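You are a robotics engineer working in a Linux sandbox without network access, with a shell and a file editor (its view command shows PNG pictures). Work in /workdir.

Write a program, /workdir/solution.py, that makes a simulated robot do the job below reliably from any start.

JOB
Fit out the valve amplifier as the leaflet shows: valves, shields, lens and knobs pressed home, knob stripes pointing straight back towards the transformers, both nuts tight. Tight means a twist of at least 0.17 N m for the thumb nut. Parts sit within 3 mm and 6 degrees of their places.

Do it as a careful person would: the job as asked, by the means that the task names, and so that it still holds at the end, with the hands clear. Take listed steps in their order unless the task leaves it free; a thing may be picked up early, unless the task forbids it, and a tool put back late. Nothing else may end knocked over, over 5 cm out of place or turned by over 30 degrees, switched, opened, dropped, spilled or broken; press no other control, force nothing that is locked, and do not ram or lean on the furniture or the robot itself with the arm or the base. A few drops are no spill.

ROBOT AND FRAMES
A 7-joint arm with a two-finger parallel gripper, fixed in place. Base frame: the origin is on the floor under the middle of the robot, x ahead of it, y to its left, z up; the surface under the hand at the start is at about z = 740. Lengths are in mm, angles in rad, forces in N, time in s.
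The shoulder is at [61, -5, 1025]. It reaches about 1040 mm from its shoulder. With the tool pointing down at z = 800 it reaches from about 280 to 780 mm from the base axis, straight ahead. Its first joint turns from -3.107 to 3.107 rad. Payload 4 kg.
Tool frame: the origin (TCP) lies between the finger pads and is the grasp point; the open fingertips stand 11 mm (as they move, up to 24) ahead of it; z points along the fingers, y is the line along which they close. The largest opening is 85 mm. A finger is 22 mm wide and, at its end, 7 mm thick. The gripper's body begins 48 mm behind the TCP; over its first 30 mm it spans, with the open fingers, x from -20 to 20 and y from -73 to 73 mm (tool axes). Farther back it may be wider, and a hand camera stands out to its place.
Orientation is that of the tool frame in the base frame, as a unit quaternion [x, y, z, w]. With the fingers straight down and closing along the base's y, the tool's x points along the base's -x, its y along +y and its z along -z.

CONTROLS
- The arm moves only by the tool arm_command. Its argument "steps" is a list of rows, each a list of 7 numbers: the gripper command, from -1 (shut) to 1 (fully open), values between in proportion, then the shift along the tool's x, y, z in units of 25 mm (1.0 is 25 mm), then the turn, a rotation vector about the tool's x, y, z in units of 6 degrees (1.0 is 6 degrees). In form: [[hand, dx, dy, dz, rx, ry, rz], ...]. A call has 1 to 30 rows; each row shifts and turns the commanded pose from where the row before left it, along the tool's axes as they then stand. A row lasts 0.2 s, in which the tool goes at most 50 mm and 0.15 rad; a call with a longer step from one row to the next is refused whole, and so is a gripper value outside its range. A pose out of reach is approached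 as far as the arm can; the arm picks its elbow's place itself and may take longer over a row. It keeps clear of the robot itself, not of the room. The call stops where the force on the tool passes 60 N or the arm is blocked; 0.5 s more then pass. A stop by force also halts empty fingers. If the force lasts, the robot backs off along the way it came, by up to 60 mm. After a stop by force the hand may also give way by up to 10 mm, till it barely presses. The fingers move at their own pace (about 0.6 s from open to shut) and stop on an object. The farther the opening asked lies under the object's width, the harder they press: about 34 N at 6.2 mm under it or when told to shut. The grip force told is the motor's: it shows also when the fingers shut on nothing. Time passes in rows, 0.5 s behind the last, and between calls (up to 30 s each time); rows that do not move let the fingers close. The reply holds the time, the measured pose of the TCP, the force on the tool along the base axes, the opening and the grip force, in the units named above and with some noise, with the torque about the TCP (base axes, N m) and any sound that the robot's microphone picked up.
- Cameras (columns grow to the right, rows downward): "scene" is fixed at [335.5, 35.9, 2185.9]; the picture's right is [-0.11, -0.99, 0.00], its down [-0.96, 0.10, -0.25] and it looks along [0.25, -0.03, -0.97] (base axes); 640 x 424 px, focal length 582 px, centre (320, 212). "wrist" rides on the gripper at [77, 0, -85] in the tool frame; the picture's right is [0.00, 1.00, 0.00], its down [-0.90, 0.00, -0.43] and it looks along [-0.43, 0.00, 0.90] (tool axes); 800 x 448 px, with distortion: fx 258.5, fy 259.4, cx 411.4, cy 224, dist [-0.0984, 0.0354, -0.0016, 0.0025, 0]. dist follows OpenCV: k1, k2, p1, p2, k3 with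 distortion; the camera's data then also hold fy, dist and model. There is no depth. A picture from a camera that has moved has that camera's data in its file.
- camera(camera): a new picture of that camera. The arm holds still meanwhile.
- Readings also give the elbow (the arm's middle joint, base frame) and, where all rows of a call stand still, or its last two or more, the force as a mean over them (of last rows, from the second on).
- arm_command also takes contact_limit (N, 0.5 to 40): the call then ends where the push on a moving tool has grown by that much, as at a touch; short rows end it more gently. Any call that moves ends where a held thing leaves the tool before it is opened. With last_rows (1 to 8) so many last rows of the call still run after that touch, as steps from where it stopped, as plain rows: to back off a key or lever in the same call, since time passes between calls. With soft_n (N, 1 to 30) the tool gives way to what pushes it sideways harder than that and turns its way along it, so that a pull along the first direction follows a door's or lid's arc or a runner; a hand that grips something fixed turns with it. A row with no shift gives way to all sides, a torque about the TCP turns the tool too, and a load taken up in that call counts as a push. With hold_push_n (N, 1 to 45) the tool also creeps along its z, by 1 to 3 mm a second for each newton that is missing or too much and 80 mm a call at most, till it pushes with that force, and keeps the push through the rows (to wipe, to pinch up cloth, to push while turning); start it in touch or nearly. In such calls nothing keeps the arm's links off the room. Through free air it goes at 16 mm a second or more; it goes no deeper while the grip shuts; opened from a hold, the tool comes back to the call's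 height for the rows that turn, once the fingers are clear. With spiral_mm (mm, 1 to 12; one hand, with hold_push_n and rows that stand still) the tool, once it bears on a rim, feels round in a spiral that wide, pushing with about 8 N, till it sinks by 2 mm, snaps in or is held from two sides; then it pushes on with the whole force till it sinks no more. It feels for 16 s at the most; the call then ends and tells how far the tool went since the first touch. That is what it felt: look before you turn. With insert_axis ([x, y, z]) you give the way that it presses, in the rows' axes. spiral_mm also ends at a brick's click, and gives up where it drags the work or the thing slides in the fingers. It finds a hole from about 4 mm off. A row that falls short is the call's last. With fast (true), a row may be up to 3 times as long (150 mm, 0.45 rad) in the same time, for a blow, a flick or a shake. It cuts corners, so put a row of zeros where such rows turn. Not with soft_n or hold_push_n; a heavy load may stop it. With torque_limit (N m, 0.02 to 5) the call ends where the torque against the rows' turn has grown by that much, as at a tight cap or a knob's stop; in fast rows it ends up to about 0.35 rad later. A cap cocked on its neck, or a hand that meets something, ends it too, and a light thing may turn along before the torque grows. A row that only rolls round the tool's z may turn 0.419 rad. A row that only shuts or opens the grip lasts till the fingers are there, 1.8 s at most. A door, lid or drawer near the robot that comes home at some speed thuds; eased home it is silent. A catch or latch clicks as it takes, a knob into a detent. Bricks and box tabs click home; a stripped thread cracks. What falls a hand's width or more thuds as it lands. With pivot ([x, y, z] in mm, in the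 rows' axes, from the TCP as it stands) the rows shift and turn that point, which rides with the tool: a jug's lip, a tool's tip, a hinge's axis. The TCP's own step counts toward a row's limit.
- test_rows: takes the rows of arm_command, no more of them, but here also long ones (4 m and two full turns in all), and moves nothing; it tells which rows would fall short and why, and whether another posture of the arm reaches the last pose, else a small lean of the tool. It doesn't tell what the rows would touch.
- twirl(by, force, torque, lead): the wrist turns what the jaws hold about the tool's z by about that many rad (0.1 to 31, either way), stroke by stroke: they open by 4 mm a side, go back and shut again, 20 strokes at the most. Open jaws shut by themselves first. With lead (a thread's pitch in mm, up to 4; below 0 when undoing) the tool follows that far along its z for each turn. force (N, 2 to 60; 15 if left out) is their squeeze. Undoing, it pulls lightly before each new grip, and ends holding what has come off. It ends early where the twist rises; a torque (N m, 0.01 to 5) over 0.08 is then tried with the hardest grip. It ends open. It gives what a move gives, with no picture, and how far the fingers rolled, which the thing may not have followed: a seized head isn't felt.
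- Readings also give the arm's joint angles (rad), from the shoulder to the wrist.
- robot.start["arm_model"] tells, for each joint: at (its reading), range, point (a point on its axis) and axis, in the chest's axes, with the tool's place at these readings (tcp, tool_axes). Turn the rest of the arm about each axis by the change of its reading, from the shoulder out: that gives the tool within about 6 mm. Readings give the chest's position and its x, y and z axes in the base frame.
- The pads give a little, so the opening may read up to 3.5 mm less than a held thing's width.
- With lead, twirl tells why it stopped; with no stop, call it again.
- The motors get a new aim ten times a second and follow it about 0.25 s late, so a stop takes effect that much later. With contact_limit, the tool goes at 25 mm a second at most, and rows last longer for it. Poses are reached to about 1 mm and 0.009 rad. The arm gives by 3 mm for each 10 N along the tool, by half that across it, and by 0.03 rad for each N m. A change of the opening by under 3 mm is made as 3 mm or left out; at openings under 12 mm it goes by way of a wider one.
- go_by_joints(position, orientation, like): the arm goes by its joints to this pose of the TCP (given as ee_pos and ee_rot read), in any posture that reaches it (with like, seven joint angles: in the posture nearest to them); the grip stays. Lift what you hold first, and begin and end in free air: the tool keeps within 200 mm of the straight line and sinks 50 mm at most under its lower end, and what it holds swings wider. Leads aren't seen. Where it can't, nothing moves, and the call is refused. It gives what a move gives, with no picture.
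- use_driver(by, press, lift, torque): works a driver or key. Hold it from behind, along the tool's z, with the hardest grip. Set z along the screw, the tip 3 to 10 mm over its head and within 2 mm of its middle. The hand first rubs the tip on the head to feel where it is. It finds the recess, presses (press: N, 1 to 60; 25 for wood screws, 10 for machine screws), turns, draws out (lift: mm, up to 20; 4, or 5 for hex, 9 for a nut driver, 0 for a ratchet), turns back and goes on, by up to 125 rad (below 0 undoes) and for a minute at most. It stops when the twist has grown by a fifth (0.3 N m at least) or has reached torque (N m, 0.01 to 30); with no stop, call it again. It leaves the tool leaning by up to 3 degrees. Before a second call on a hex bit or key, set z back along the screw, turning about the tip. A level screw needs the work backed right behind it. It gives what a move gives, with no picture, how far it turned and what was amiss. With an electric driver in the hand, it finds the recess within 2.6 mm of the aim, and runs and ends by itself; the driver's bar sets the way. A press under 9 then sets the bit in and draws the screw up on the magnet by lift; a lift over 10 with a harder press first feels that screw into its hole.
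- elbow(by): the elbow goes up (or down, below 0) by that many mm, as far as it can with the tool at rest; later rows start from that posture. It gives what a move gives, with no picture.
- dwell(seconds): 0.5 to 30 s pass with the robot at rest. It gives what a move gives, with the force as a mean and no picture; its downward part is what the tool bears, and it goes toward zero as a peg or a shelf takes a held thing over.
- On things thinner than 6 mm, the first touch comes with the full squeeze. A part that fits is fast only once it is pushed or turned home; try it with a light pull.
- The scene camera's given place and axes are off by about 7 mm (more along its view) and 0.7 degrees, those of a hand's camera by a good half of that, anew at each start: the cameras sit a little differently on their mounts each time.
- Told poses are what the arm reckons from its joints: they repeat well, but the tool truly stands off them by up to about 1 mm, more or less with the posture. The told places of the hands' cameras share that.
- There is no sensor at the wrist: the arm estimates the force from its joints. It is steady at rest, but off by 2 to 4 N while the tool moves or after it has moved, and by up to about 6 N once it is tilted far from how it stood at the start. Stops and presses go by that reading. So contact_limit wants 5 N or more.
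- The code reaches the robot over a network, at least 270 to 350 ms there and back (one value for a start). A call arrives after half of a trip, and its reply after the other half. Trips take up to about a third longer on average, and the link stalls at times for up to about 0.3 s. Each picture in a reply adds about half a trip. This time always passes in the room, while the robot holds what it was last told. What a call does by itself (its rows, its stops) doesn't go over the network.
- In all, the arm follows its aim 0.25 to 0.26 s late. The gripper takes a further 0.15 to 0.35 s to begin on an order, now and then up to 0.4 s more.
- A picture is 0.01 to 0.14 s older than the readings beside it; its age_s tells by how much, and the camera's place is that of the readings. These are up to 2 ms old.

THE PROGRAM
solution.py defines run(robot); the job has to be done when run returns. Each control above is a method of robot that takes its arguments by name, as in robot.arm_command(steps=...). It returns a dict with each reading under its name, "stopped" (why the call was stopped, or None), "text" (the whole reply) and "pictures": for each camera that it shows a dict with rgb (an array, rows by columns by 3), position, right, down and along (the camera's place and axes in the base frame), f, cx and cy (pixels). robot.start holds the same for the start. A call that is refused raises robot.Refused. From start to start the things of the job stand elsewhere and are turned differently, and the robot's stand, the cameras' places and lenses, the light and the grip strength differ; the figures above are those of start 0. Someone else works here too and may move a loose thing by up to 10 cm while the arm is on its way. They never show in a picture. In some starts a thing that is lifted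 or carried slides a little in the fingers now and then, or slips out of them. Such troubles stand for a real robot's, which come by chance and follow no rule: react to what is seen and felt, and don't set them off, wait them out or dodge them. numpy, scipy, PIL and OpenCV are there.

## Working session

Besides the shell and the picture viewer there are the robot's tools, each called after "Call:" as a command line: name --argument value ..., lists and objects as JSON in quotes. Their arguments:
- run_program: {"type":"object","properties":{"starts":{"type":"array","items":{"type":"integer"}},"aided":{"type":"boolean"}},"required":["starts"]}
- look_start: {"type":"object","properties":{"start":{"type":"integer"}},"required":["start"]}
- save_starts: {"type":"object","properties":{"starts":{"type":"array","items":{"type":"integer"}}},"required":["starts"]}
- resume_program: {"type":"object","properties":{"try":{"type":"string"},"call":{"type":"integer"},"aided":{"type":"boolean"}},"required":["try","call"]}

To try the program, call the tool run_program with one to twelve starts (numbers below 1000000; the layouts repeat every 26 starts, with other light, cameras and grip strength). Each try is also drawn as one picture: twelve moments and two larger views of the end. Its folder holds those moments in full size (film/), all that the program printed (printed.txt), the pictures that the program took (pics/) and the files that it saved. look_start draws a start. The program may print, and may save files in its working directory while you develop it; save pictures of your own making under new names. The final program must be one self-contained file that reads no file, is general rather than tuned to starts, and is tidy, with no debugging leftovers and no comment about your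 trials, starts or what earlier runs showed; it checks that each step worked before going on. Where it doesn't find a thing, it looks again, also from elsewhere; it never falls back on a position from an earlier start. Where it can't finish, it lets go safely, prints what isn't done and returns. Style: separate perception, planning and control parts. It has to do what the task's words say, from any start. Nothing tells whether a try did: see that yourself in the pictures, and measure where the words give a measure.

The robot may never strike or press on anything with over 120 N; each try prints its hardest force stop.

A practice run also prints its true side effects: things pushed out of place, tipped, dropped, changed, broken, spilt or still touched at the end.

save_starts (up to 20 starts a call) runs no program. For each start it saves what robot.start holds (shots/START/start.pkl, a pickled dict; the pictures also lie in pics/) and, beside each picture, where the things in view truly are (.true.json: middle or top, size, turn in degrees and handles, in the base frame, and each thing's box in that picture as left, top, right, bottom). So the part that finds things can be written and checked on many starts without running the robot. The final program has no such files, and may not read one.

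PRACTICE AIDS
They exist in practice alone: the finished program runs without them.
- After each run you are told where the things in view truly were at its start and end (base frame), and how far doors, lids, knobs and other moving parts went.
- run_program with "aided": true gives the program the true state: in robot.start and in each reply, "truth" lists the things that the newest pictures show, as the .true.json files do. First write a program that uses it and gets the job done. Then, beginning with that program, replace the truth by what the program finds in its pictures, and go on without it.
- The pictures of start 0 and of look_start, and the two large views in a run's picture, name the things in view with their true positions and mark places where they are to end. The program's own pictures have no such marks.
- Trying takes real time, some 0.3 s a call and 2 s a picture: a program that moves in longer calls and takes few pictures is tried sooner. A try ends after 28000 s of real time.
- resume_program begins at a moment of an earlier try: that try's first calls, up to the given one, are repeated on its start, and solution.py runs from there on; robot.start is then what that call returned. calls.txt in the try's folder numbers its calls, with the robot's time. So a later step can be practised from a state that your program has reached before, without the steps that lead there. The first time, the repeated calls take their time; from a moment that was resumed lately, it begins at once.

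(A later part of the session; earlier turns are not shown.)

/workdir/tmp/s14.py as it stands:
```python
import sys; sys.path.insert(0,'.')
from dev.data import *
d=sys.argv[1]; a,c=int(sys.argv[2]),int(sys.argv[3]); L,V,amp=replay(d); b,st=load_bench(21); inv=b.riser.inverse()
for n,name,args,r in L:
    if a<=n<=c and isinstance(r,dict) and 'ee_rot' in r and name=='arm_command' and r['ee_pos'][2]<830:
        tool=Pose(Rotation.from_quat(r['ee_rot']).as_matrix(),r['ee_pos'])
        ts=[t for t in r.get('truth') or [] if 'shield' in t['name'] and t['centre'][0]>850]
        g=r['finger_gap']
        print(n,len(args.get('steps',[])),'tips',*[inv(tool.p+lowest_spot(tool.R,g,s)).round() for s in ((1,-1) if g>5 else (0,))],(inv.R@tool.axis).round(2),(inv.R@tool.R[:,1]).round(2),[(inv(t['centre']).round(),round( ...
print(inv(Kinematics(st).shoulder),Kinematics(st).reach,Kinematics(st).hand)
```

View /workdir/runs/034_start47/film.png

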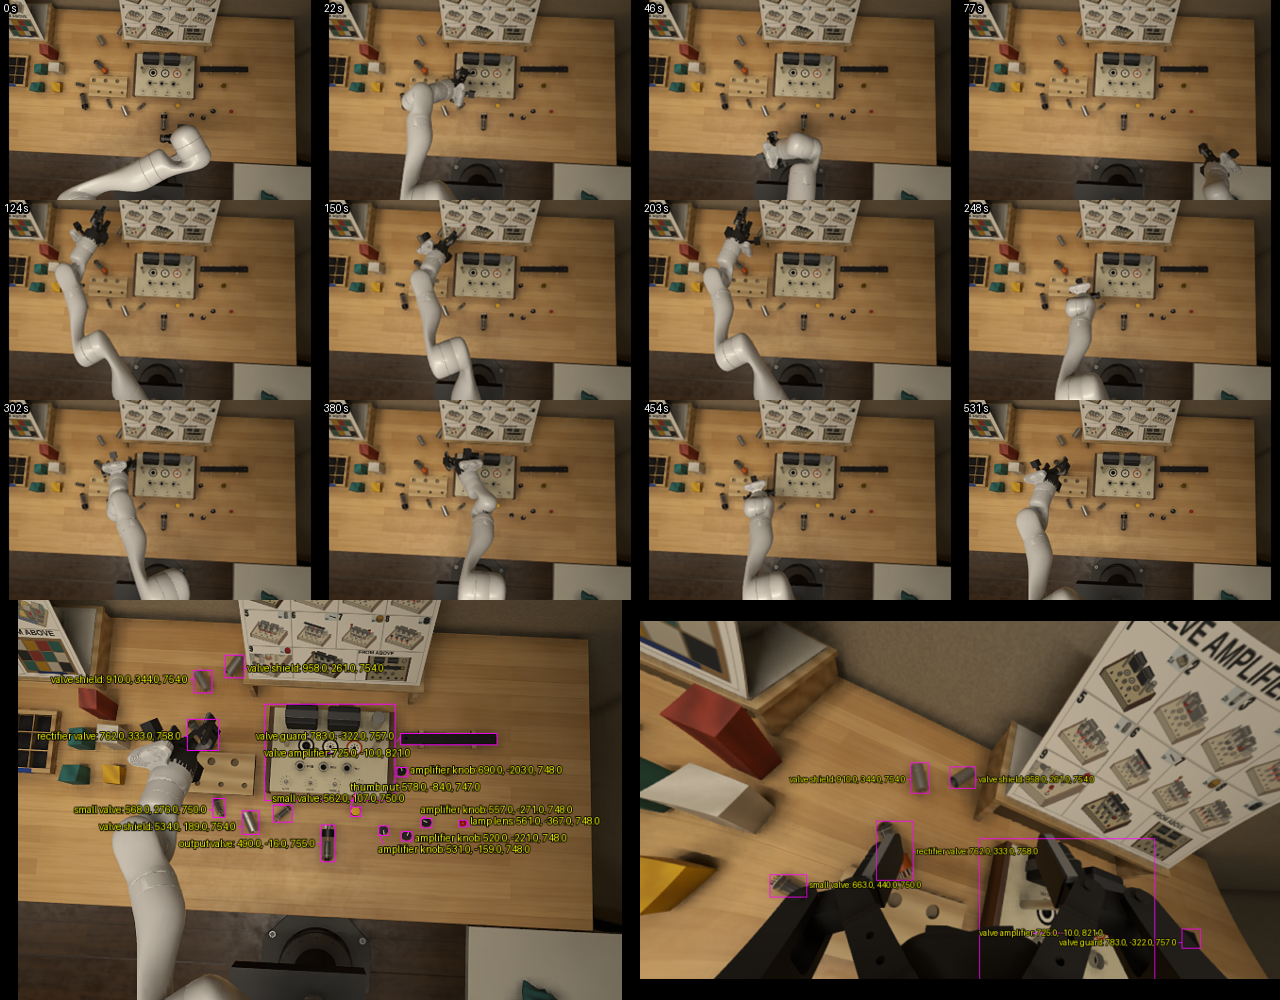

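```bash
cd /workdir; export OMP_NUM_THREADS=1; python tmp/s14.py runs/034_start21 41 100 | cut -c1-175 | sed 's/, (array(\[-353.*\])\?, -57)//'; python tmp/s14.py runs/034_start73 41 100 | cut -c1-175;  python tmp/s14.py runs/034_start99 100 160 | cut -c1-175
```

```text
45 5 tips [-262.   58.  -67.] [-256.   76.  -17.] [ 0.3   0.93 -0.23] [-0.06 -0.22 -0.97] [(array([-248.,   97.,  -96.]), 64)] 40 [-1.  1.
46 1 tips [-262.   60.  -67.] [-256.   76.  -17.] [ 0.29  0.93 -0.22] [-0.07 -0.21 -0.98] [(array([-248.,   97.,  -96.]), 64)] 40 [-1.  1.
47 8 tips [-254.   86.  -73.] [-249.  104.  -23.] [ 0.3   0.93 -0.23] [-0.07 -0.22 -0.97] [(array([-248.,   97.,  -96.]), 64)] 40 [-1.  0.
48 8 tips [-253.   86.  -82.] [-248.  103.  -32.] [ 0.3   0.93 -0.22] [-0.07 -0.21 -0.98] [(array([-248.,   97.,  -96.]), 154)] 40 [-2. -0
49 9 tips [-263.   64.  -86.] [-258.   81.  -35.] [ 0.3   0.93 -0.22] [-0.07 -0.21 -0.98] [(array([-255.,   82.,  -81.]), 240)] 41 [-1.  0
50 5 tips [-263.   64.  -78.] [-258.   81.  -27.] [ 0.3   0.93 -0.22] [-0.06 -0.21 -0.97] [(array([-256.,   91.,  -96.]), 158)] 40 [-2.  0
51 1 tips [-264.   61.  -78.] [-258.   78.  -27.] [ 0.3   0.93 -0.22] [-0.07 -0.21 -0.97] [(array([-256.,   91.,  -96.]), 158)] 40 [-1.  1
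67 5 tips [-262.   75.  -16.] [-269.   58.  -67.] [ 0.34  0.91 -0.22] [0.08 0.21 0.98] [(array([-256.,   91.,  -96.]), 158)] 40 [-3.  1.  
68 8 tips [-251.  102.  -25.] [-258.   84.  -75.] [ 0.34  0.91 -0.23] [0.08 0.22 0.97] [(array([-256.,   91.,  -96.]), 158)] 40 [-0.  1.  
69 7 tips [-252.  103.  -33.] [-259.   86.  -83.] [ 0.34  0.91 -0.22] [0.08 0.21 0.97] [(array([-256.,   91.,  -96.]), 158)] 40 [-1. -0.  
70 14 tips [-268.   66.  -36.] [-274.   50.  -86.] [ 0.33  0.92 -0.22] [0.07 0.21 0.97] [(array([-263.,   73.,  -81.]), 227)] 40 [-1.  1. 
71 5 tips [-268.   67.  -27.] [-274.   50.  -77.] [ 0.33  0.92 -0.22] [0.08 0.21 0.97] [(array([-255.,   67.,  -96.]), -21)] 40 [-1.  1.  
72 1 tips [-268.   64.  -26.] [-274.   48.  -76.] [ 0.33  0.92 -0.22] [0.08 0.21 0.97] [(array([-255.,   67.,  -96.]), -21)] 40 [-1.  2.  
89 4 tips [-262.   41.  -58.] [ 0.22  0.84 -0.5 ] [0.12 0.49 0.86] [(array([-255.,   67.,  -96.]), -21)] 0 [0. 0. 0.]
90 1 tips [-261.   42.  -59.] [ 0.22  0.84 -0.5 ] [0.13 0.48 0.87] [(array([-255.,   67.,  -96.]), -21)] 0 [-0. -0.  0.]
91 8 tips [-255.   66.  -73.] [ 0.22  0.84 -0.5 ] [0.12 0.48 0.87] [(array([-255.,   67.,  -96.]), -21)] 0 [-1.  1.  0.]
92 8 tips [-256.   67.  -84.] [ 0.22  0.84 -0.5 ] [0.13 0.49 0.86] [(array([-256.,   68.,  -96.]), -21)] 0 [-1. -0.  3.]
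93 18 tips [-274.   18.  -85.] [ 0.21  0.84 -0.5 ] [0.13 0.48 0.87] [(array([-272.,   54.,  -96.]), 168)] 0 [-1.  1.  1.]
94 5 tips [-274.   18.  -75.] [ 0.21  0.84 -0.5 ] [0.13 0.48 0.87] [(array([-272.,   54.,  -96.]), 168)] 0 [-1.  0. -0.]
95 1 tips [-275.   10.  -71.] [ 0.21  0.84 -0.5 ] [0.13 0.48 0.87] [(array([-272.,   54.,  -96.]), 168)] 0 [-1.  1.  0.]
[  -9.33 -817.17  174.9 ] 729.0894655110642 309.4999924809067
45 5 tips [-265.   61.  -67.] [-260.   77.  -17.] [ 0.3   0.93 -0.22] [-0.07 -0.21 -0.98] [(array([-248.,   97.,  -96.]), 64), (array([-353.,   33.,  -96.]), -57)] 40 [-1. -3.
46 1 tips [-264.   60.  -67.] [-259.   78.  -17.] [ 0.3   0.93 -0.23] [-0.07 -0.22 -0.97] [(array([-248.,   97.,  -96.]), 64), (array([-353.,   33.,  -96.]), -57)] 40 [-2. -3.
47 8 tips [-256.   88.  -74.] [-251.  105.  -24.] [ 0.3   0.93 -0.23] [-0.07 -0.22 -0.97] [(array([-248.,   97.,  -96.]), 64), (array([-353.,   33.,  -96.]), -57)] 40 [-1. -4.
48 7 tips [-257.   89.  -81.] [-252.  106.  -31.] [ 0.3   0.93 -0.22] [-0.07 -0.21 -0.98] [(array([-248.,   97.,  -96.]), 154), (array([-353.,   33.,  -96.]), -57)] 40 [-1. -4
49 9 tips [-265.   65.  -86.] [-260.   83.  -35.] [ 0.3   0.93 -0.22] [-0.07 -0.21 -0.97] [(array([-254.,   82.,  -82.]), 249), (array([-353.,   33.,  -96.]), -57)] 41 [-1. -2
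50 5 tips [-266.   65.  -78.] [-260.   82.  -28.] [ 0.3   0.93 -0.23] [-0.07 -0.22 -0.97] [(array([-250.,   84.,  -96.]), -30), (array([-353.,   33.,  -96.]), -57)] 40 [-1. -2
51 1 tips [-267.   62.  -77.] [-261.   80.  -26.] [ 0.3   0.93 -0.23] [-0.07 -0.22 -0.97] [(array([-250.,   84.,  -96.]), -30), (array([-353.,   33.,  -96.]), -57)] 40 [-1. -3
67 4 tips [-265.   52.  -63.] [ 0.23  0.9  -0.38] [-0.09 -0.36 -0.93] [(array([-250.,   84.,  -96.]), -30), (array([-353.,   33.,  -96.]), -57)] 0 [-2. -4. -2.]
68 1 tips [-265.   53.  -62.] [ 0.24  0.9  -0.37] [-0.09 -0.36 -0.93] [(array([-250.,   84.,  -96.]), -30), (array([-353.,   33.,  -96.]), -57)] 0 [-1. -4. -1.]
69 8 tips [-258.   80.  -74.] [ 0.23  0.9  -0.37] [-0.1  -0.36 -0.93] [(array([-250.,   84.,  -96.]), -30), (array([-353.,   33.,  -96.]), -57)] 0 [-0. -4. -1.]
70 8 tips [-258.   79.  -84.] [ 0.23  0.9  -0.38] [-0.1  -0.37 -0.93] [(array([-250.,   84.,  -96.]), -30), (array([-353.,   33.,  -96.]), -57)] 0 [-0. -2. -1.]
71 13 tips [-279.   46.  -84.] [ 0.24  0.9  -0.37] [-0.09 -0.36 -0.93] [(array([-258.,   68.,  -82.]), 262), (array([-353.,   33.,  -96.]), -57)] 0 [-2. -2.  1.]
72 5 tips [-278.   46.  -74.] [ 0.24  0.9  -0.37] [-0.09 -0.36 -0.93] [(array([-257.,   68.,  -96.]), -29), (array([-353.,   33.,  -96.]), -57)] 0 [-1. -3. -2.]
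73 1 tips [-279.   42.  -73.] [ 0.24  0.9  -0.37] [-0.09 -0.36 -0.93] [(array([-257.,   68.,  -96.]), -29), (array([-353.,   33.,  -96.]), -57)] 0 [-1. -3. -2.]
92 4 tips [-265.   43.  -59.] [ 0.21  0.84 -0.5 ] [0.13 0.49 0.86] [(array([-257.,   68.,  -96.]), -29), (array([-353.,   33.,  -96.]), -57)] 0 [-1. -2. -0.]
93 1 tips [-266.   43.  -59.] [ 0.21  0.84 -0.5 ] [0.12 0.48 0.87] [(array([-257.,   68.,  -96.]), -29), (array([-353.,   33.,  -96.]), -57)] 0 [-1. -2. -0.]
94 8 tips [-259.   69.  -75.] [ 0.21  0.84 -0.5 ] [0.12 0.49 0.86] [(array([-257.,   68.,  -96.]), -29), (array([-353.,   33.,  -96.]), -57)] 0 [-1. -2. -0.]
95 7 tips [-259.   69.  -84.] [ 0.21  0.84 -0.5 ] [0.12 0.48 0.87] [(array([-259.,   68.,  -96.]), -29), (array([-353.,   33.,  -96.]), -57)] 0 [-1. -2.  0.]
96 18 tips [-286.   21.  -84.] [ 0.21  0.84 -0.5 ] [0.12 0.49 0.86] [(array([-266.,   55.,  -96.]), -30), (array([-353.,   33.,  -96.]), -57)] 0 [-2. -3.  0.]
97 5 tips [-286.   21.  -75.] [ 0.21  0.84 -0.5 ] [0.12 0.49 0.86] [(array([-266.,   55.,  -96.]), -30), (array([-353.,   33.,  -96.]), -57)] 0 [ 0. -2. -1.]
98 1 tips [-287.   14.  -71.] [ 0.21  0.84 -0.5 ] [0.12 0.49 0.86] [(array([-266.,   55.,  -96.]), -30), (array([-353.,   33.,  -96.]), -57)] 0 [-0. -2. -1.]
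[  -9.33 -817.17  174.9 ] 729.0894655110642 309.4999924809067
101 3 tips [-328.  122.  -43.] [-0.15  0.85 -0.5 ] [-0.99 -0.17  0.  ] [(array([-329.,  124.,  -96.]), -23), (array([-353.,   33.,  -96.]), -57)] 0 [-0.  0. -2.]
102 1 tips [-328.  121.  -45.] [-0.15  0.85 -0.5 ] [-0.99 -0.17  0.  ] [(array([-329.,  124.,  -96.]), -23), (array([-353.,   33.,  -96.]), -57)] 0 [ 1.  1. -3.]
103 8 tips [-329.  122.  -73.] [-0.14  0.85 -0.5 ] [-0.99 -0.16  0.  ] [(array([-329.,  124.,  -96.]), -23), (array([-353.,   33.,  -96.]), -57)] 0 [ 1.  1. -4.]
104 8 tips [-327.  121.  -86.] [-0.15  0.85 -0.5 ] [-0.99 -0.17  0.  ] [(array([-349.,  132.,  -96.]), 157), (array([-353.,   33.,  -96.]), -57)] 0 [ 3.  1. -4.]
105 9 tips [-339.   99.  -84.] [-0.15  0.85 -0.5 ] [-0.99 -0.17 -0.  ] [(array([-351.,  133.,  -96.]), 157), (array([-353.,   33.,  -96.]), -57)] 0 [ 2.  2. -3.]
106 5 tips [-339.   99.  -74.] [-0.15  0.85 -0.5 ] [-0.99 -0.17 -0.  ] [(array([-351.,  133.,  -96.]), 157), (array([-353.,   33.,  -96.]), -57)] 0 [ 1.  2. -4.]
107 3 tips [-338.   99.  -52.] [-0.15  0.85 -0.5 ] [-0.99 -0.17  0.  ] [(array([-351.,  133.,  -96.]), 157), (array([-353.,   33.,  -96.]), -57)] 0 [ 2.  1. -2.]
124 3 tips [-350.  133.  -44.] [-0.41  0.83 -0.37] [ 0.9   0.44 -0.  ] [(array([-351.,  133.,  -96.]), 157), (array([-353.,   33.,  -96.]), -57)] 0 [ 2.  1. -3.]
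125 1 tips [-350.  132.  -44.] [-0.41  0.83 -0.37] [0.9  0.44 0.  ] [(array([-351.,  133.,  -96.]), 157), (array([-353.,   33.,  -96.]), -57)] 0 [ 2.  1. -4.]
126 8 tips [-350.  132.  -74.] [-0.4   0.84 -0.37] [0.9  0.43 0.  ] [(array([-351.,  133.,  -96.]), 157), (array([-353.,   33.,  -96.]), -57)] 0 [ 3.  2. -5.]
127 8 tips [-351.  133.  -83.] [-0.41  0.83 -0.37] [0.9  0.44 0.  ] [(array([-351.,  133.,  -96.]), 157), (array([-353.,   33.,  -96.]), -57)] 0 [ 2.  1. -3.]
128 9 tips [-358.  110.  -82.] [-0.4   0.84 -0.37] [ 0.9   0.43 -0.  ] [(array([-352.,  130.,  -92.]), 159), (array([-353.,   33.,  -96.]), -57)] 0 [ 3.  3. -1.]
129 5 tips [-359.  109.  -77.] [-0.4   0.83 -0.38] [0.9  0.44 0.  ] [(array([-355.,  128.,  -96.]), 158), (array([-353.,   33.,  -96.]), -57)] 0 [ 3.  1. -3.]
130 3 tips [-359.  109.  -52.] [-0.4   0.83 -0.38] [ 0.9   0.43 -0.  ] [(array([-355.,  128.,  -96.]), 158), (array([-353.,   33.,  -96.]), -57)] 0 [ 3.  1. -4.]
148 4 tips [-354.  126.  -44.] [-397.  105.  -44.] [-0.38  0.78 -0.5 ] [0.9  0.44 0.01] [(array([-355.,  128.,  -96.]), 158), (array([-353.,   33.,  -96.]), -57)] 40 [ 2.  1. 
149 1 tips [-353.  126.  -42.] [-396.  105.  -43.] [-0.38  0.78 -0.5 ] [0.9  0.44 0.01] [(array([-355.,  128.,  -96.]), 158), (array([-353.,   33.,  -96.]), -57)] 40 [ 2.  1. 
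150 8 tips [-355.  126.  -75.] [-397.  105.  -75.] [-0.38  0.77 -0.5 ] [ 0.9   0.44 -0.01] [(array([-355.,  128.,  -96.]), 158), (array([-353.,   33.,  -96.]), -57)] 40 [ 2.  
151 7 tips [-354.  127.  -83.] [-396.  106.  -83.] [-0.38  0.78 -0.5 ] [ 0.9   0.44 -0.  ] [(array([-355.,  128.,  -96.]), 158), (array([-353.,   33.,  -96.]), -57)] 40 [ 1.  
152 12 tips [-323.  115.  -88.] [-365.   94.  -88.] [-0.38  0.78 -0.5 ] [0.9  0.44 0.  ] [(array([-349.,  125.,  -96.]), 158), (array([-353.,   33.,  -96.]), -57)] 40 [ 3.  0.
153 5 tips [-323.  115.  -76.] [-365.   94.  -76.] [-0.38  0.78 -0.5 ] [0.9  0.44 0.  ] [(array([-349.,  125.,  -96.]), 158), (array([-353.,   33.,  -96.]), -57)] 40 [ 2.  1. 
154 3 tips [-323.  114.  -52.] [-365.   94.  -52.] [-0.38  0.78 -0.5 ] [0.9  0.44 0.  ] [(array([-349.,  125.,  -96.]), 158), (array([-353.,   33.,  -96.]), -57)] 40 [ 1.  2. 
[  -9.33 -817.17  174.9 ] 729.0894655110642 309.4999924809067
```

```bash
cd /workdir; cat src/b2_parts.py; cat tmp/p1.py tmp/dry.sh
```

```text
# ---- The loose parts ----

LIKELY, SURE = 0.45, 0.7        # the least scores at which a part counts as seen: on bare table, and among strangers


def appearance(kind, pose, eye, spacing=1.5):
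    """What a part shows to a camera at eye: points in its own frame, their layers of COLOURS and their shares.

    The points are those of its near side, and a band of bare wood round its outline.
    """
    points, normals, areas, colours = surface(kind, spacing)
    eye = pose.inverse()(eye)
    weights = areas * np.sum(normals * unit(eye - points), axis=1) * np.where(colours == "pins", 0.5, 1)
    front = weights > 0
    screen = axes_from(eye, unit([0.3, 0.9, 0.1]))
    depth = np.linalg.norm(eye)
    flat = points @ screen
    corners = cv2.convexHull((flat[:, :2] * depth / (depth - flat[:, 2:])).astype(np.float32))[:, 0]
    corners = np.vstack([corners, corners[:1]])
    along = np.append(0, np.cumsum(np.linalg.norm(np.diff(corners, axis=0), axis=1)))
    stops = np.arange(0, along[-1], spacing)
    outline = np.column_stack([np.interp(stops, along, corners[:, i]) for i in range(2)])
    outward = unit(np.roll(outline, -1, 0) - np.roll(outline, 1, 0))[:, ::-1] * [1, -1]
    band = np.vstack([outline + outward * gap for gap in (1.2, 2.7, 4.2)]) @ screen[:, :2].T
    layers = [COLOURS.index(colour) for colour in colours[front]] + [0] * len(band)
    shares = np.zeros((len(layers), 2))
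    shares[:-len(band), 0], shares[-len(band):, 1] = weights[front] / weights[front].sum(), 1 / len(band)
    return np.vstack([points[front], band]), np.array(layers), shares


def agreement(fits, shares):
    """One score from 0 to 1 out of the colour fits of a part's body and of the band round it."""
    body, band = (fits @ shares).T
    return body * (0.2 + 0.8 * band)


class Likeness:
    """Scores poses of a part near a given one, from 0 to 1, by how well they explain some views."""

    def __init__(self, kind, pose, views):
        self.looks = []
        for view in views:
            points, layers, shares = appearance(kind, pose, view.lens.pose.p, 2.0 if kind.radius > 14 else 1.3)
            seen = sample(view.clear, view.lens.project(pose(points))[None])[0] > 0.99
            if shares[seen].sum(axis=0).min() > 0.4:
                self.looks.append((view, points[seen], layers[seen], shares[seen] / shares[seen].sum(axis=0)))

    def __call__(self, poses):
        scores = [agreement(view.colour_at(np.stack([pose(points) for pose in poses]), layers), shares)
                  for view, points, layers, shares in self.looks]
        return np.mean(scores, axis=0) if scores else np.zeros(len(poses))


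def climb(score, pose, shifts, turns, steps):
    """Improves a pose by shifts along some directions and turns about some axes (given in rad per mm)."""
    moves = [(shift, np.zeros(3)) for shift in shifts] + [(np.zeros(3), axis) for axis in turns]
    moves = np.array(moves).reshape(-1, 6)
    for step in steps:
        trials = [pose.turned(move[3:], pose.p).shifted(move[:3]) for move in np.vstack([moves, -moves]) * step]
        here, *others = score([pose] + trials)
        ahead, behind = np.reshape(others, (2, -1))
        amounts = np.clip(0.5 * (ahead - behind) / np.maximum(2 * here - ahead - behind, 1e-4), -1, 1)
        move = amounts * step @ moves
        pose = pose.turned(move[3:], pose.p).shifted(move[:3])
    return pose


def fit_part(kind, pose, views, free=False, rough=4.0):
    """The part that fits the views best near a pose: at rest on its support, or else free in space."""
    lever = GUARD_HALF_LENGTH / 2 if kind is GUARD else max(kind.top * 0.7, 15)
    along = unit(pose.axis * [1, 1, 0]) if kind.lying and not free else unit(pose.R[:, 0] * [1, 1, 0])
    shifts, turns = [along, np.cross(Z, along)], [Z / lever] if kind.lying or kind is GUARD else []
    if free:
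        shifts, turns = list(pose.R.T), list(pose.R.T[:3 if kind is GUARD else 2] / lever)
    elif kind.long:
        runs = rough * np.arange(-7, 8)
        scores = Likeness(kind, pose, views)([pose.shifted(run * along) for run in runs])
        pose = pose.shifted(runs[np.argmax(scores - np.abs(runs) / 1000)] * along)
    for steps in ((rough, rough, rough * 0.6, 2), (1.5, 1.0, 1.0)):
        likeness = Likeness(kind, pose, views)
        pose = climb(likeness, pose, shifts, turns, steps)
    return Part(kind, pose, likeness([pose])[0])


def best_views(point, views, count, clear_sight):
    """The views that show a point largest and most from above."""
    def quality(view):
        ray = view.lens.pose.p - point
        return unit(ray)[2] ** 2 / np.linalg.norm(ray)

    rim = point + 25 * np.array([[X, -X, Y, -Y]])
    usable = (view for view in sorted(views, key=quality, reverse=True)
              if sample(view.clear, view.lens.project(rim)).min() > 0.99 and clear_sight(point, view.lens.pose.p))
    return list(itertools.islice(usable, count))


def mosaic(views, points, images, screens=()):
    """The views' images blended over a grid of points, each where it is seen most from above.

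    Screens are point sets whose hulls may block the sight.
    """
    total, weights = 0.0, 1e-9
    for view in views:
        pixels, clear = view.lens.project(points), view.clear.copy()
        for screen in screens:
            view.cover(clear, screen, 0)
        ray = view.lens.pose.p - points
        distance = np.linalg.norm(ray, axis=-1)
        weight = (sample(clear, pixels) > 0.99) * (ray[..., 2] / distance) ** 16 * (300 / distance) ** 2
        weight = weight.astype(np.float32)
        total += weight * np.array([sample(image, pixels) for image in images(view)])
        weights = weights + weight
    return total / weights


def propose(views, kinds, centre, half, screens, allowed, step=2.5):
    """Rough parts of these kinds that seem to rest at allowed points in a square round a centre."""
    grid = plane_grid(Pose(np.eye(3), [*centre[:2], TABLE_Z + 14]), half, half, step)
    layers = mosaic(views, grid.astype(np.float32), lambda view: np.split(view.colours, len(COLOURS)), screens) / 255
    solid = (cv2.blur(layers[1:].max(axis=0), (3, 3)) > 0.45).astype(np.uint8)
    solid &= 1 - cv2.morphologyEx(solid, cv2.MORPH_OPEN, np.ones((round(90 / step),) * 2, np.uint8))
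    seeds = np.flatnonzero(solid & allowed(grid))
    places = grid.reshape(-1, 3)[seeds]
    for kind in kinds:
        yaws = degrees_range(172.5, 15) if kind.lying else degrees_range(88.5, 3) if kind is GUARD else [0.0]
        scores = []
        for yaw in yaws:
            pose = resting_pose(kind, 0, 0, yaw)
            points, layer, shares = appearance(kind, pose, pose.p + 1e4 * Z, 7.0 if kind is GUARD else 4.0)
            x, y = np.round(pose(points)[:, :2] / step).astype(int).T
            offsets = (layer * len(grid) + y) * len(grid) + x
            scores.append(np.concatenate([agreement(layers.take(some[:, None] + offsets, mode="clip"), shares)
                                          for some in np.array_split(seeds, 16)]))
        best, which = np.max(scores, axis=0), np.argmax(scores, axis=0)
        for _ in range(len(kind.places) + 4):
            if not len(best) or best.max() < 0.35:
                break
            i = best.argmax()
            yield Part(kind, resting_pose(kind, *places[i, :2], yaws[which[i]]))
            best[np.linalg.norm(places - places[i], axis=1) < (100 if kind is GUARD else 0.4 * kind.top + 10)] = 0


def end_over_end(pose):
    return pose @ Pose(turn(Y, math.pi), np.zeros(3))


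def open_end_evidence(shield, views):
    """Above zero if a shield's seam and its dark mouth are at the end taken as the open one."""
    evidence, heights = 0.0, np.arange(-15, 15.1, 0.5)
    for view in views:
        eye, brightness = view.lens.pose.p, view.tones()[..., 0]
        towards = axes_from(shield.axis, eye - shield.p)
        arc = 14 * turn(Z, np.linspace(-0.8, 0.8, 15))[..., 0] @ towards.T
        light, clear = view.flatten(brightness, shield.p + arc[:, None] + np.outer(heights, shield.axis))
        if clear.all():
            line = light.mean(axis=0)
            dip = (line[:-8] + line[8:]) / 2 - line[4:-4]
            evidence += dip[np.abs(heights[4:-4] + 10) < 2].max() - dip[np.abs(heights[4:-4] - 10) < 2].max()
            end = np.sign((eye - shield.p) @ shield.axis)
            face = shield(Z * end * SHIELD.top + 8 * turn(Z, degrees_range(170, 20))[..., 0])
            facing = unit(eye - face.mean(axis=0)) @ shield.axis * end
            darkness = -0.75 - np.median(view.flatten(brightness, face[None])[0])
            evidence -= 0.15 * end * np.clip(darkness, -0.3 * ramp(facing, 0.35, 0.55), 0.4 * ramp(facing, 0.1, 0.25))
    return evidence


def stripe_pose(knob, view, spread=174):
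    """A knob's pose with its x axis along the stripe on its top, which is sought within so many degrees; or None."""
    def stripe(x, y):
        return ramp(np.abs(y), 1.5, 0.9) * ramp(x, -0.3, 0.3), (np.hypot(x, y) < 9.7) & (np.abs(y) < 5.5) & (x > -5)

    top = knob.shifted(knob.axis * KNOB.top)
    for half, yaws in ((15, degrees_range(spread, 6)), (11.5, degrees_range(6, 0.5))):
        blue, _ = view.flatten(view.rgb[..., 2], plane_grid(top, half, half, 0.25))
        score, top = slide_and_turn(blue, top, 0.25, stripe, 10, yaws)
    return Pose(top.R, knob.p) if score > 0.6 else None


def come_to_rest(part, supports):
    """A part's pose once it has sunk down where it is: flat on the table, or borne by what is under it."""
    kind = part.kind
    pose = resting_pose(kind, *part.pose.p[:2], bearing(part.spine if kind.lying else part.pose.R[:, 0]))

    def depths(pose):
        points = Part(kind, pose).points(2.0)
        return supports.at(points) - points[:, 2]

    if np.count_nonzero(depths(pose) > 3) < 10:
        return pose
    across = unit(np.cross(Z, part.spine if kind.long else part.pose.R[:, 0]))
    tipped = [pose.turned(across * angle, pose.p) for angle in degrees_range(28 * kind.long, 0.5)]
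    return min((pose.shifted(depths(pose).max() * Z) for pose in tipped), key=lambda pose: pose.p[2])


def examine_guard(pose, views, first_pose):
    """Fits the guard: on its rest if it is where it first lay, else at the likeliest height and slope."""
    def fit(height, slope):
        flat = resting_pose(GUARD, *pose.p[:2], bearing(pose.R[:, 0]))
        return fit_part(GUARD, flat @ Pose(turn(Y, slope), height * Z), views)

    on_rest = fit(GUARD_REST_HEIGHT, 0)
    if not first_pose or np.linalg.norm(np.abs(first_pose.inverse()(on_rest.pose(100 * X))) - 100 * X) < 10:
        return on_rest
    return max(on_rest, fit(0, 0), fit(5, 0), fit(9, 0.07), fit(9, -0.07), key=lambda part: part.score)


def examine_resting(kind, pose, views, supports):
    """Fits a resting part, and settles which way round it lies and what bears it."""
    part = fit_part(kind, pose, views)
    for _ in range(2):
        pose = come_to_rest(part, supports)
        if abs(pose.p[2] - part.pose.p[2]) > 1 or angle_between(pose.axis, part.pose.axis) > 0.03:
            part = fit_part(kind, pose, views)
    if kind is SMALL:
        part = max(part, fit_part(kind, end_over_end(part.pose), views), key=lambda part: part.score)
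    if kind is SHIELD and open_end_evidence(part.pose, views) < -0.005:
        part = fit_part(kind, end_over_end(part.pose), views, rough=1.5)
    if kind is KNOB and views:
        nearest = min(views, key=lambda view: np.linalg.norm(view.lens.pose.p - pose.p))
        part.pose = stripe_pose(part.pose, nearest) or part.pose
    return part


def overlap(a, b):
    """True if one part's core runs through the other."""
    def core(part):
        return part.pose.p + np.outer(np.linspace(-1, 1, 24) * part.kind.core, part.spine)

    apart = np.linalg.norm(core(a)[:, None] - core(b), axis=2).min()
    return apart < 0.7 * (a.kind.radius + b.kind.radius)

import sys,time; sys.path.insert(0,'.')
from dev.data import *
def dry(s,verbose=False,kinds=LEAFLET_ORDER):
    b,st=load_bench(s); job=Job(type('R',(),{'start':st})); job.bench=b; pl=job.planner; kin=pl.kin; q=np.array(st['joint angles']); out=[]; t0=time.time(); inv=b.riser.inverse()
    for kind in LEAFLET_ORDER:
        o=[]
        for place in sorted(kind.places,key=lambda p:-np.linalg.norm(b.amp([*p,0])-kin.shoulder)):
            tag=''
            if kind not in kinds:
                b.loose.remove(next(p for p in b.loose if p.kind is kind)); b.fitted[kind,place]=Part(kind,b.seat(kind,place)); continue
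            for attempt in range(8):
                job.arm.joints=q
                action,*args=next((m for m in job.moves(kind,place,False) if m[-1]),[None])
                if not action:
                    c=next(p for p in b.loose if p.kind is kind); tag+='NONE'+str(c.pose.p.round()[:2]); b.loose.remove(c); b.fitted[kind,place]=Part(kind,b.seat(kind,place)); break
                part,pr=args[0],args[-1]
                if action.__name__=='shove':
                    run=pr.end.tool.p-pr.start.tool.p; n=np.linalg.norm(run); d=run*((0.7 if abs(unit(run)@part.spine)>.9 else .45) if pr.on_top else (n-12)/n)
                    tag+=f"{'T' if pr.on_top else 'S'}{np.linalg.norm(d):.0f}>"; tip=pr.start.tool([0,0,24]); a=(tip-part.pose.p)@part.spine
                    if verbose: print('shove',kind.name,inv(part.pose.p).round(),'run',(inv.R@run).round(),pr.on_top,'tip',inv(tip).round(),(inv.R@pr.start.tool.axis).round(2),round(pr.start.cost,1),pr.start.opening,round(math.degrees(angle_between(d,part.spine))))
                    if kind is GUARD and abs(a)>25 and abs(unit(d)@part.spine)<.1:
                        piv=part.pose.p-np.sign(a)*70*part.spine; part.pose=part.pose.turned(Z*math.atan(np.cross(np.sign(a)*part.spine,d)[2]/(70+abs(a))),piv); part.pose=part.pose.at_height(752)
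                    else: part.pose=part.pose.shifted(d)
                    continue
                done=action.__name__=='install'
                if not done: job.fetched.add(part)
                g,r,load=pr.grip,pr.release,pr.load; room=b.room(without=[part])
                q1=kin.posture(g.way[-1],g.posture,5.)[0]; q2=kin.posture(r.way[-1],r.posture,5.)[0]
                R1=pl.route(q,q1,room,85,None); R2=pl.route(q1,q2,room,kind.width,load)
                if verbose:
                    t=part.pose.inverse()@g.tool
                    print(kind.name,place,done,inv(part.pose.p).round(),'slant',round(math.degrees(angle_between(t.axis,-Z))),'roll',round(math.degrees(math.asin(g.tool.R[2,1]))),'load',load.pose.p.round(1),'open',g.opening-kind.width,r.opening-kind.width,'grip z',(inv.R@g.tool.axis).round(2),round(g.cost,1),round(r.cost,1))
                q=q2; skew=math.degrees(angle_between(Part(kind,g.tool@load.pose).spine,part.spine)); off=np.linalg.norm((g.tool@load.pose).p-part.pose.p)
                tag+=('' if done else 'f' if skew<2 and off<2 else 'w%d/%d_'%(skew,off))+(f'{pr.cost:.0f}' if pr.cost>6.5 else '.')+''.join('!' if R is None else '' for R in (R1,R2))
                part.pose=r.tool@load.pose
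                if done: b.loose.remove(part); b.fitted[kind,place]=part; break
                part.pose=come_to_rest(part,b.supports()); tag+='>'
            o.append(tag)
        if o: out.append(kind.name[:2]+' '+' '.join(o))
    print(s,f'{time.time()-t0:.0f}s',' | '.join(out),flush=True)
if __name__=='__main__':
    ks=[k for k in LEAFLET_ORDER if any(a[1:] in k.name for a in sys.argv[1:] if a[0]=='+')] or LEAFLET_ORDER
    for s in sys.argv[1:]:
        if s[0]!='+': dry(int(s.strip('v')),'v' in s,ks)
cd /workdir; dev/build.sh lib.py && export OMP_NUM_THREADS=1 OPENBLAS_NUM_THREADS=1 && (timeout 570 python tmp/p1.py 0 1 2 3 4 5 6 7 8 9 10 11 12 > tmp/o1.txt 2>&1 & timeout 570 python tmp/p1.py 13 14 15 16 18 19 20 21 22 23 24 25 > tmp/o2.txt 2>&1; wait; cat tmp/o1.txt tmp/o2.txt)
```

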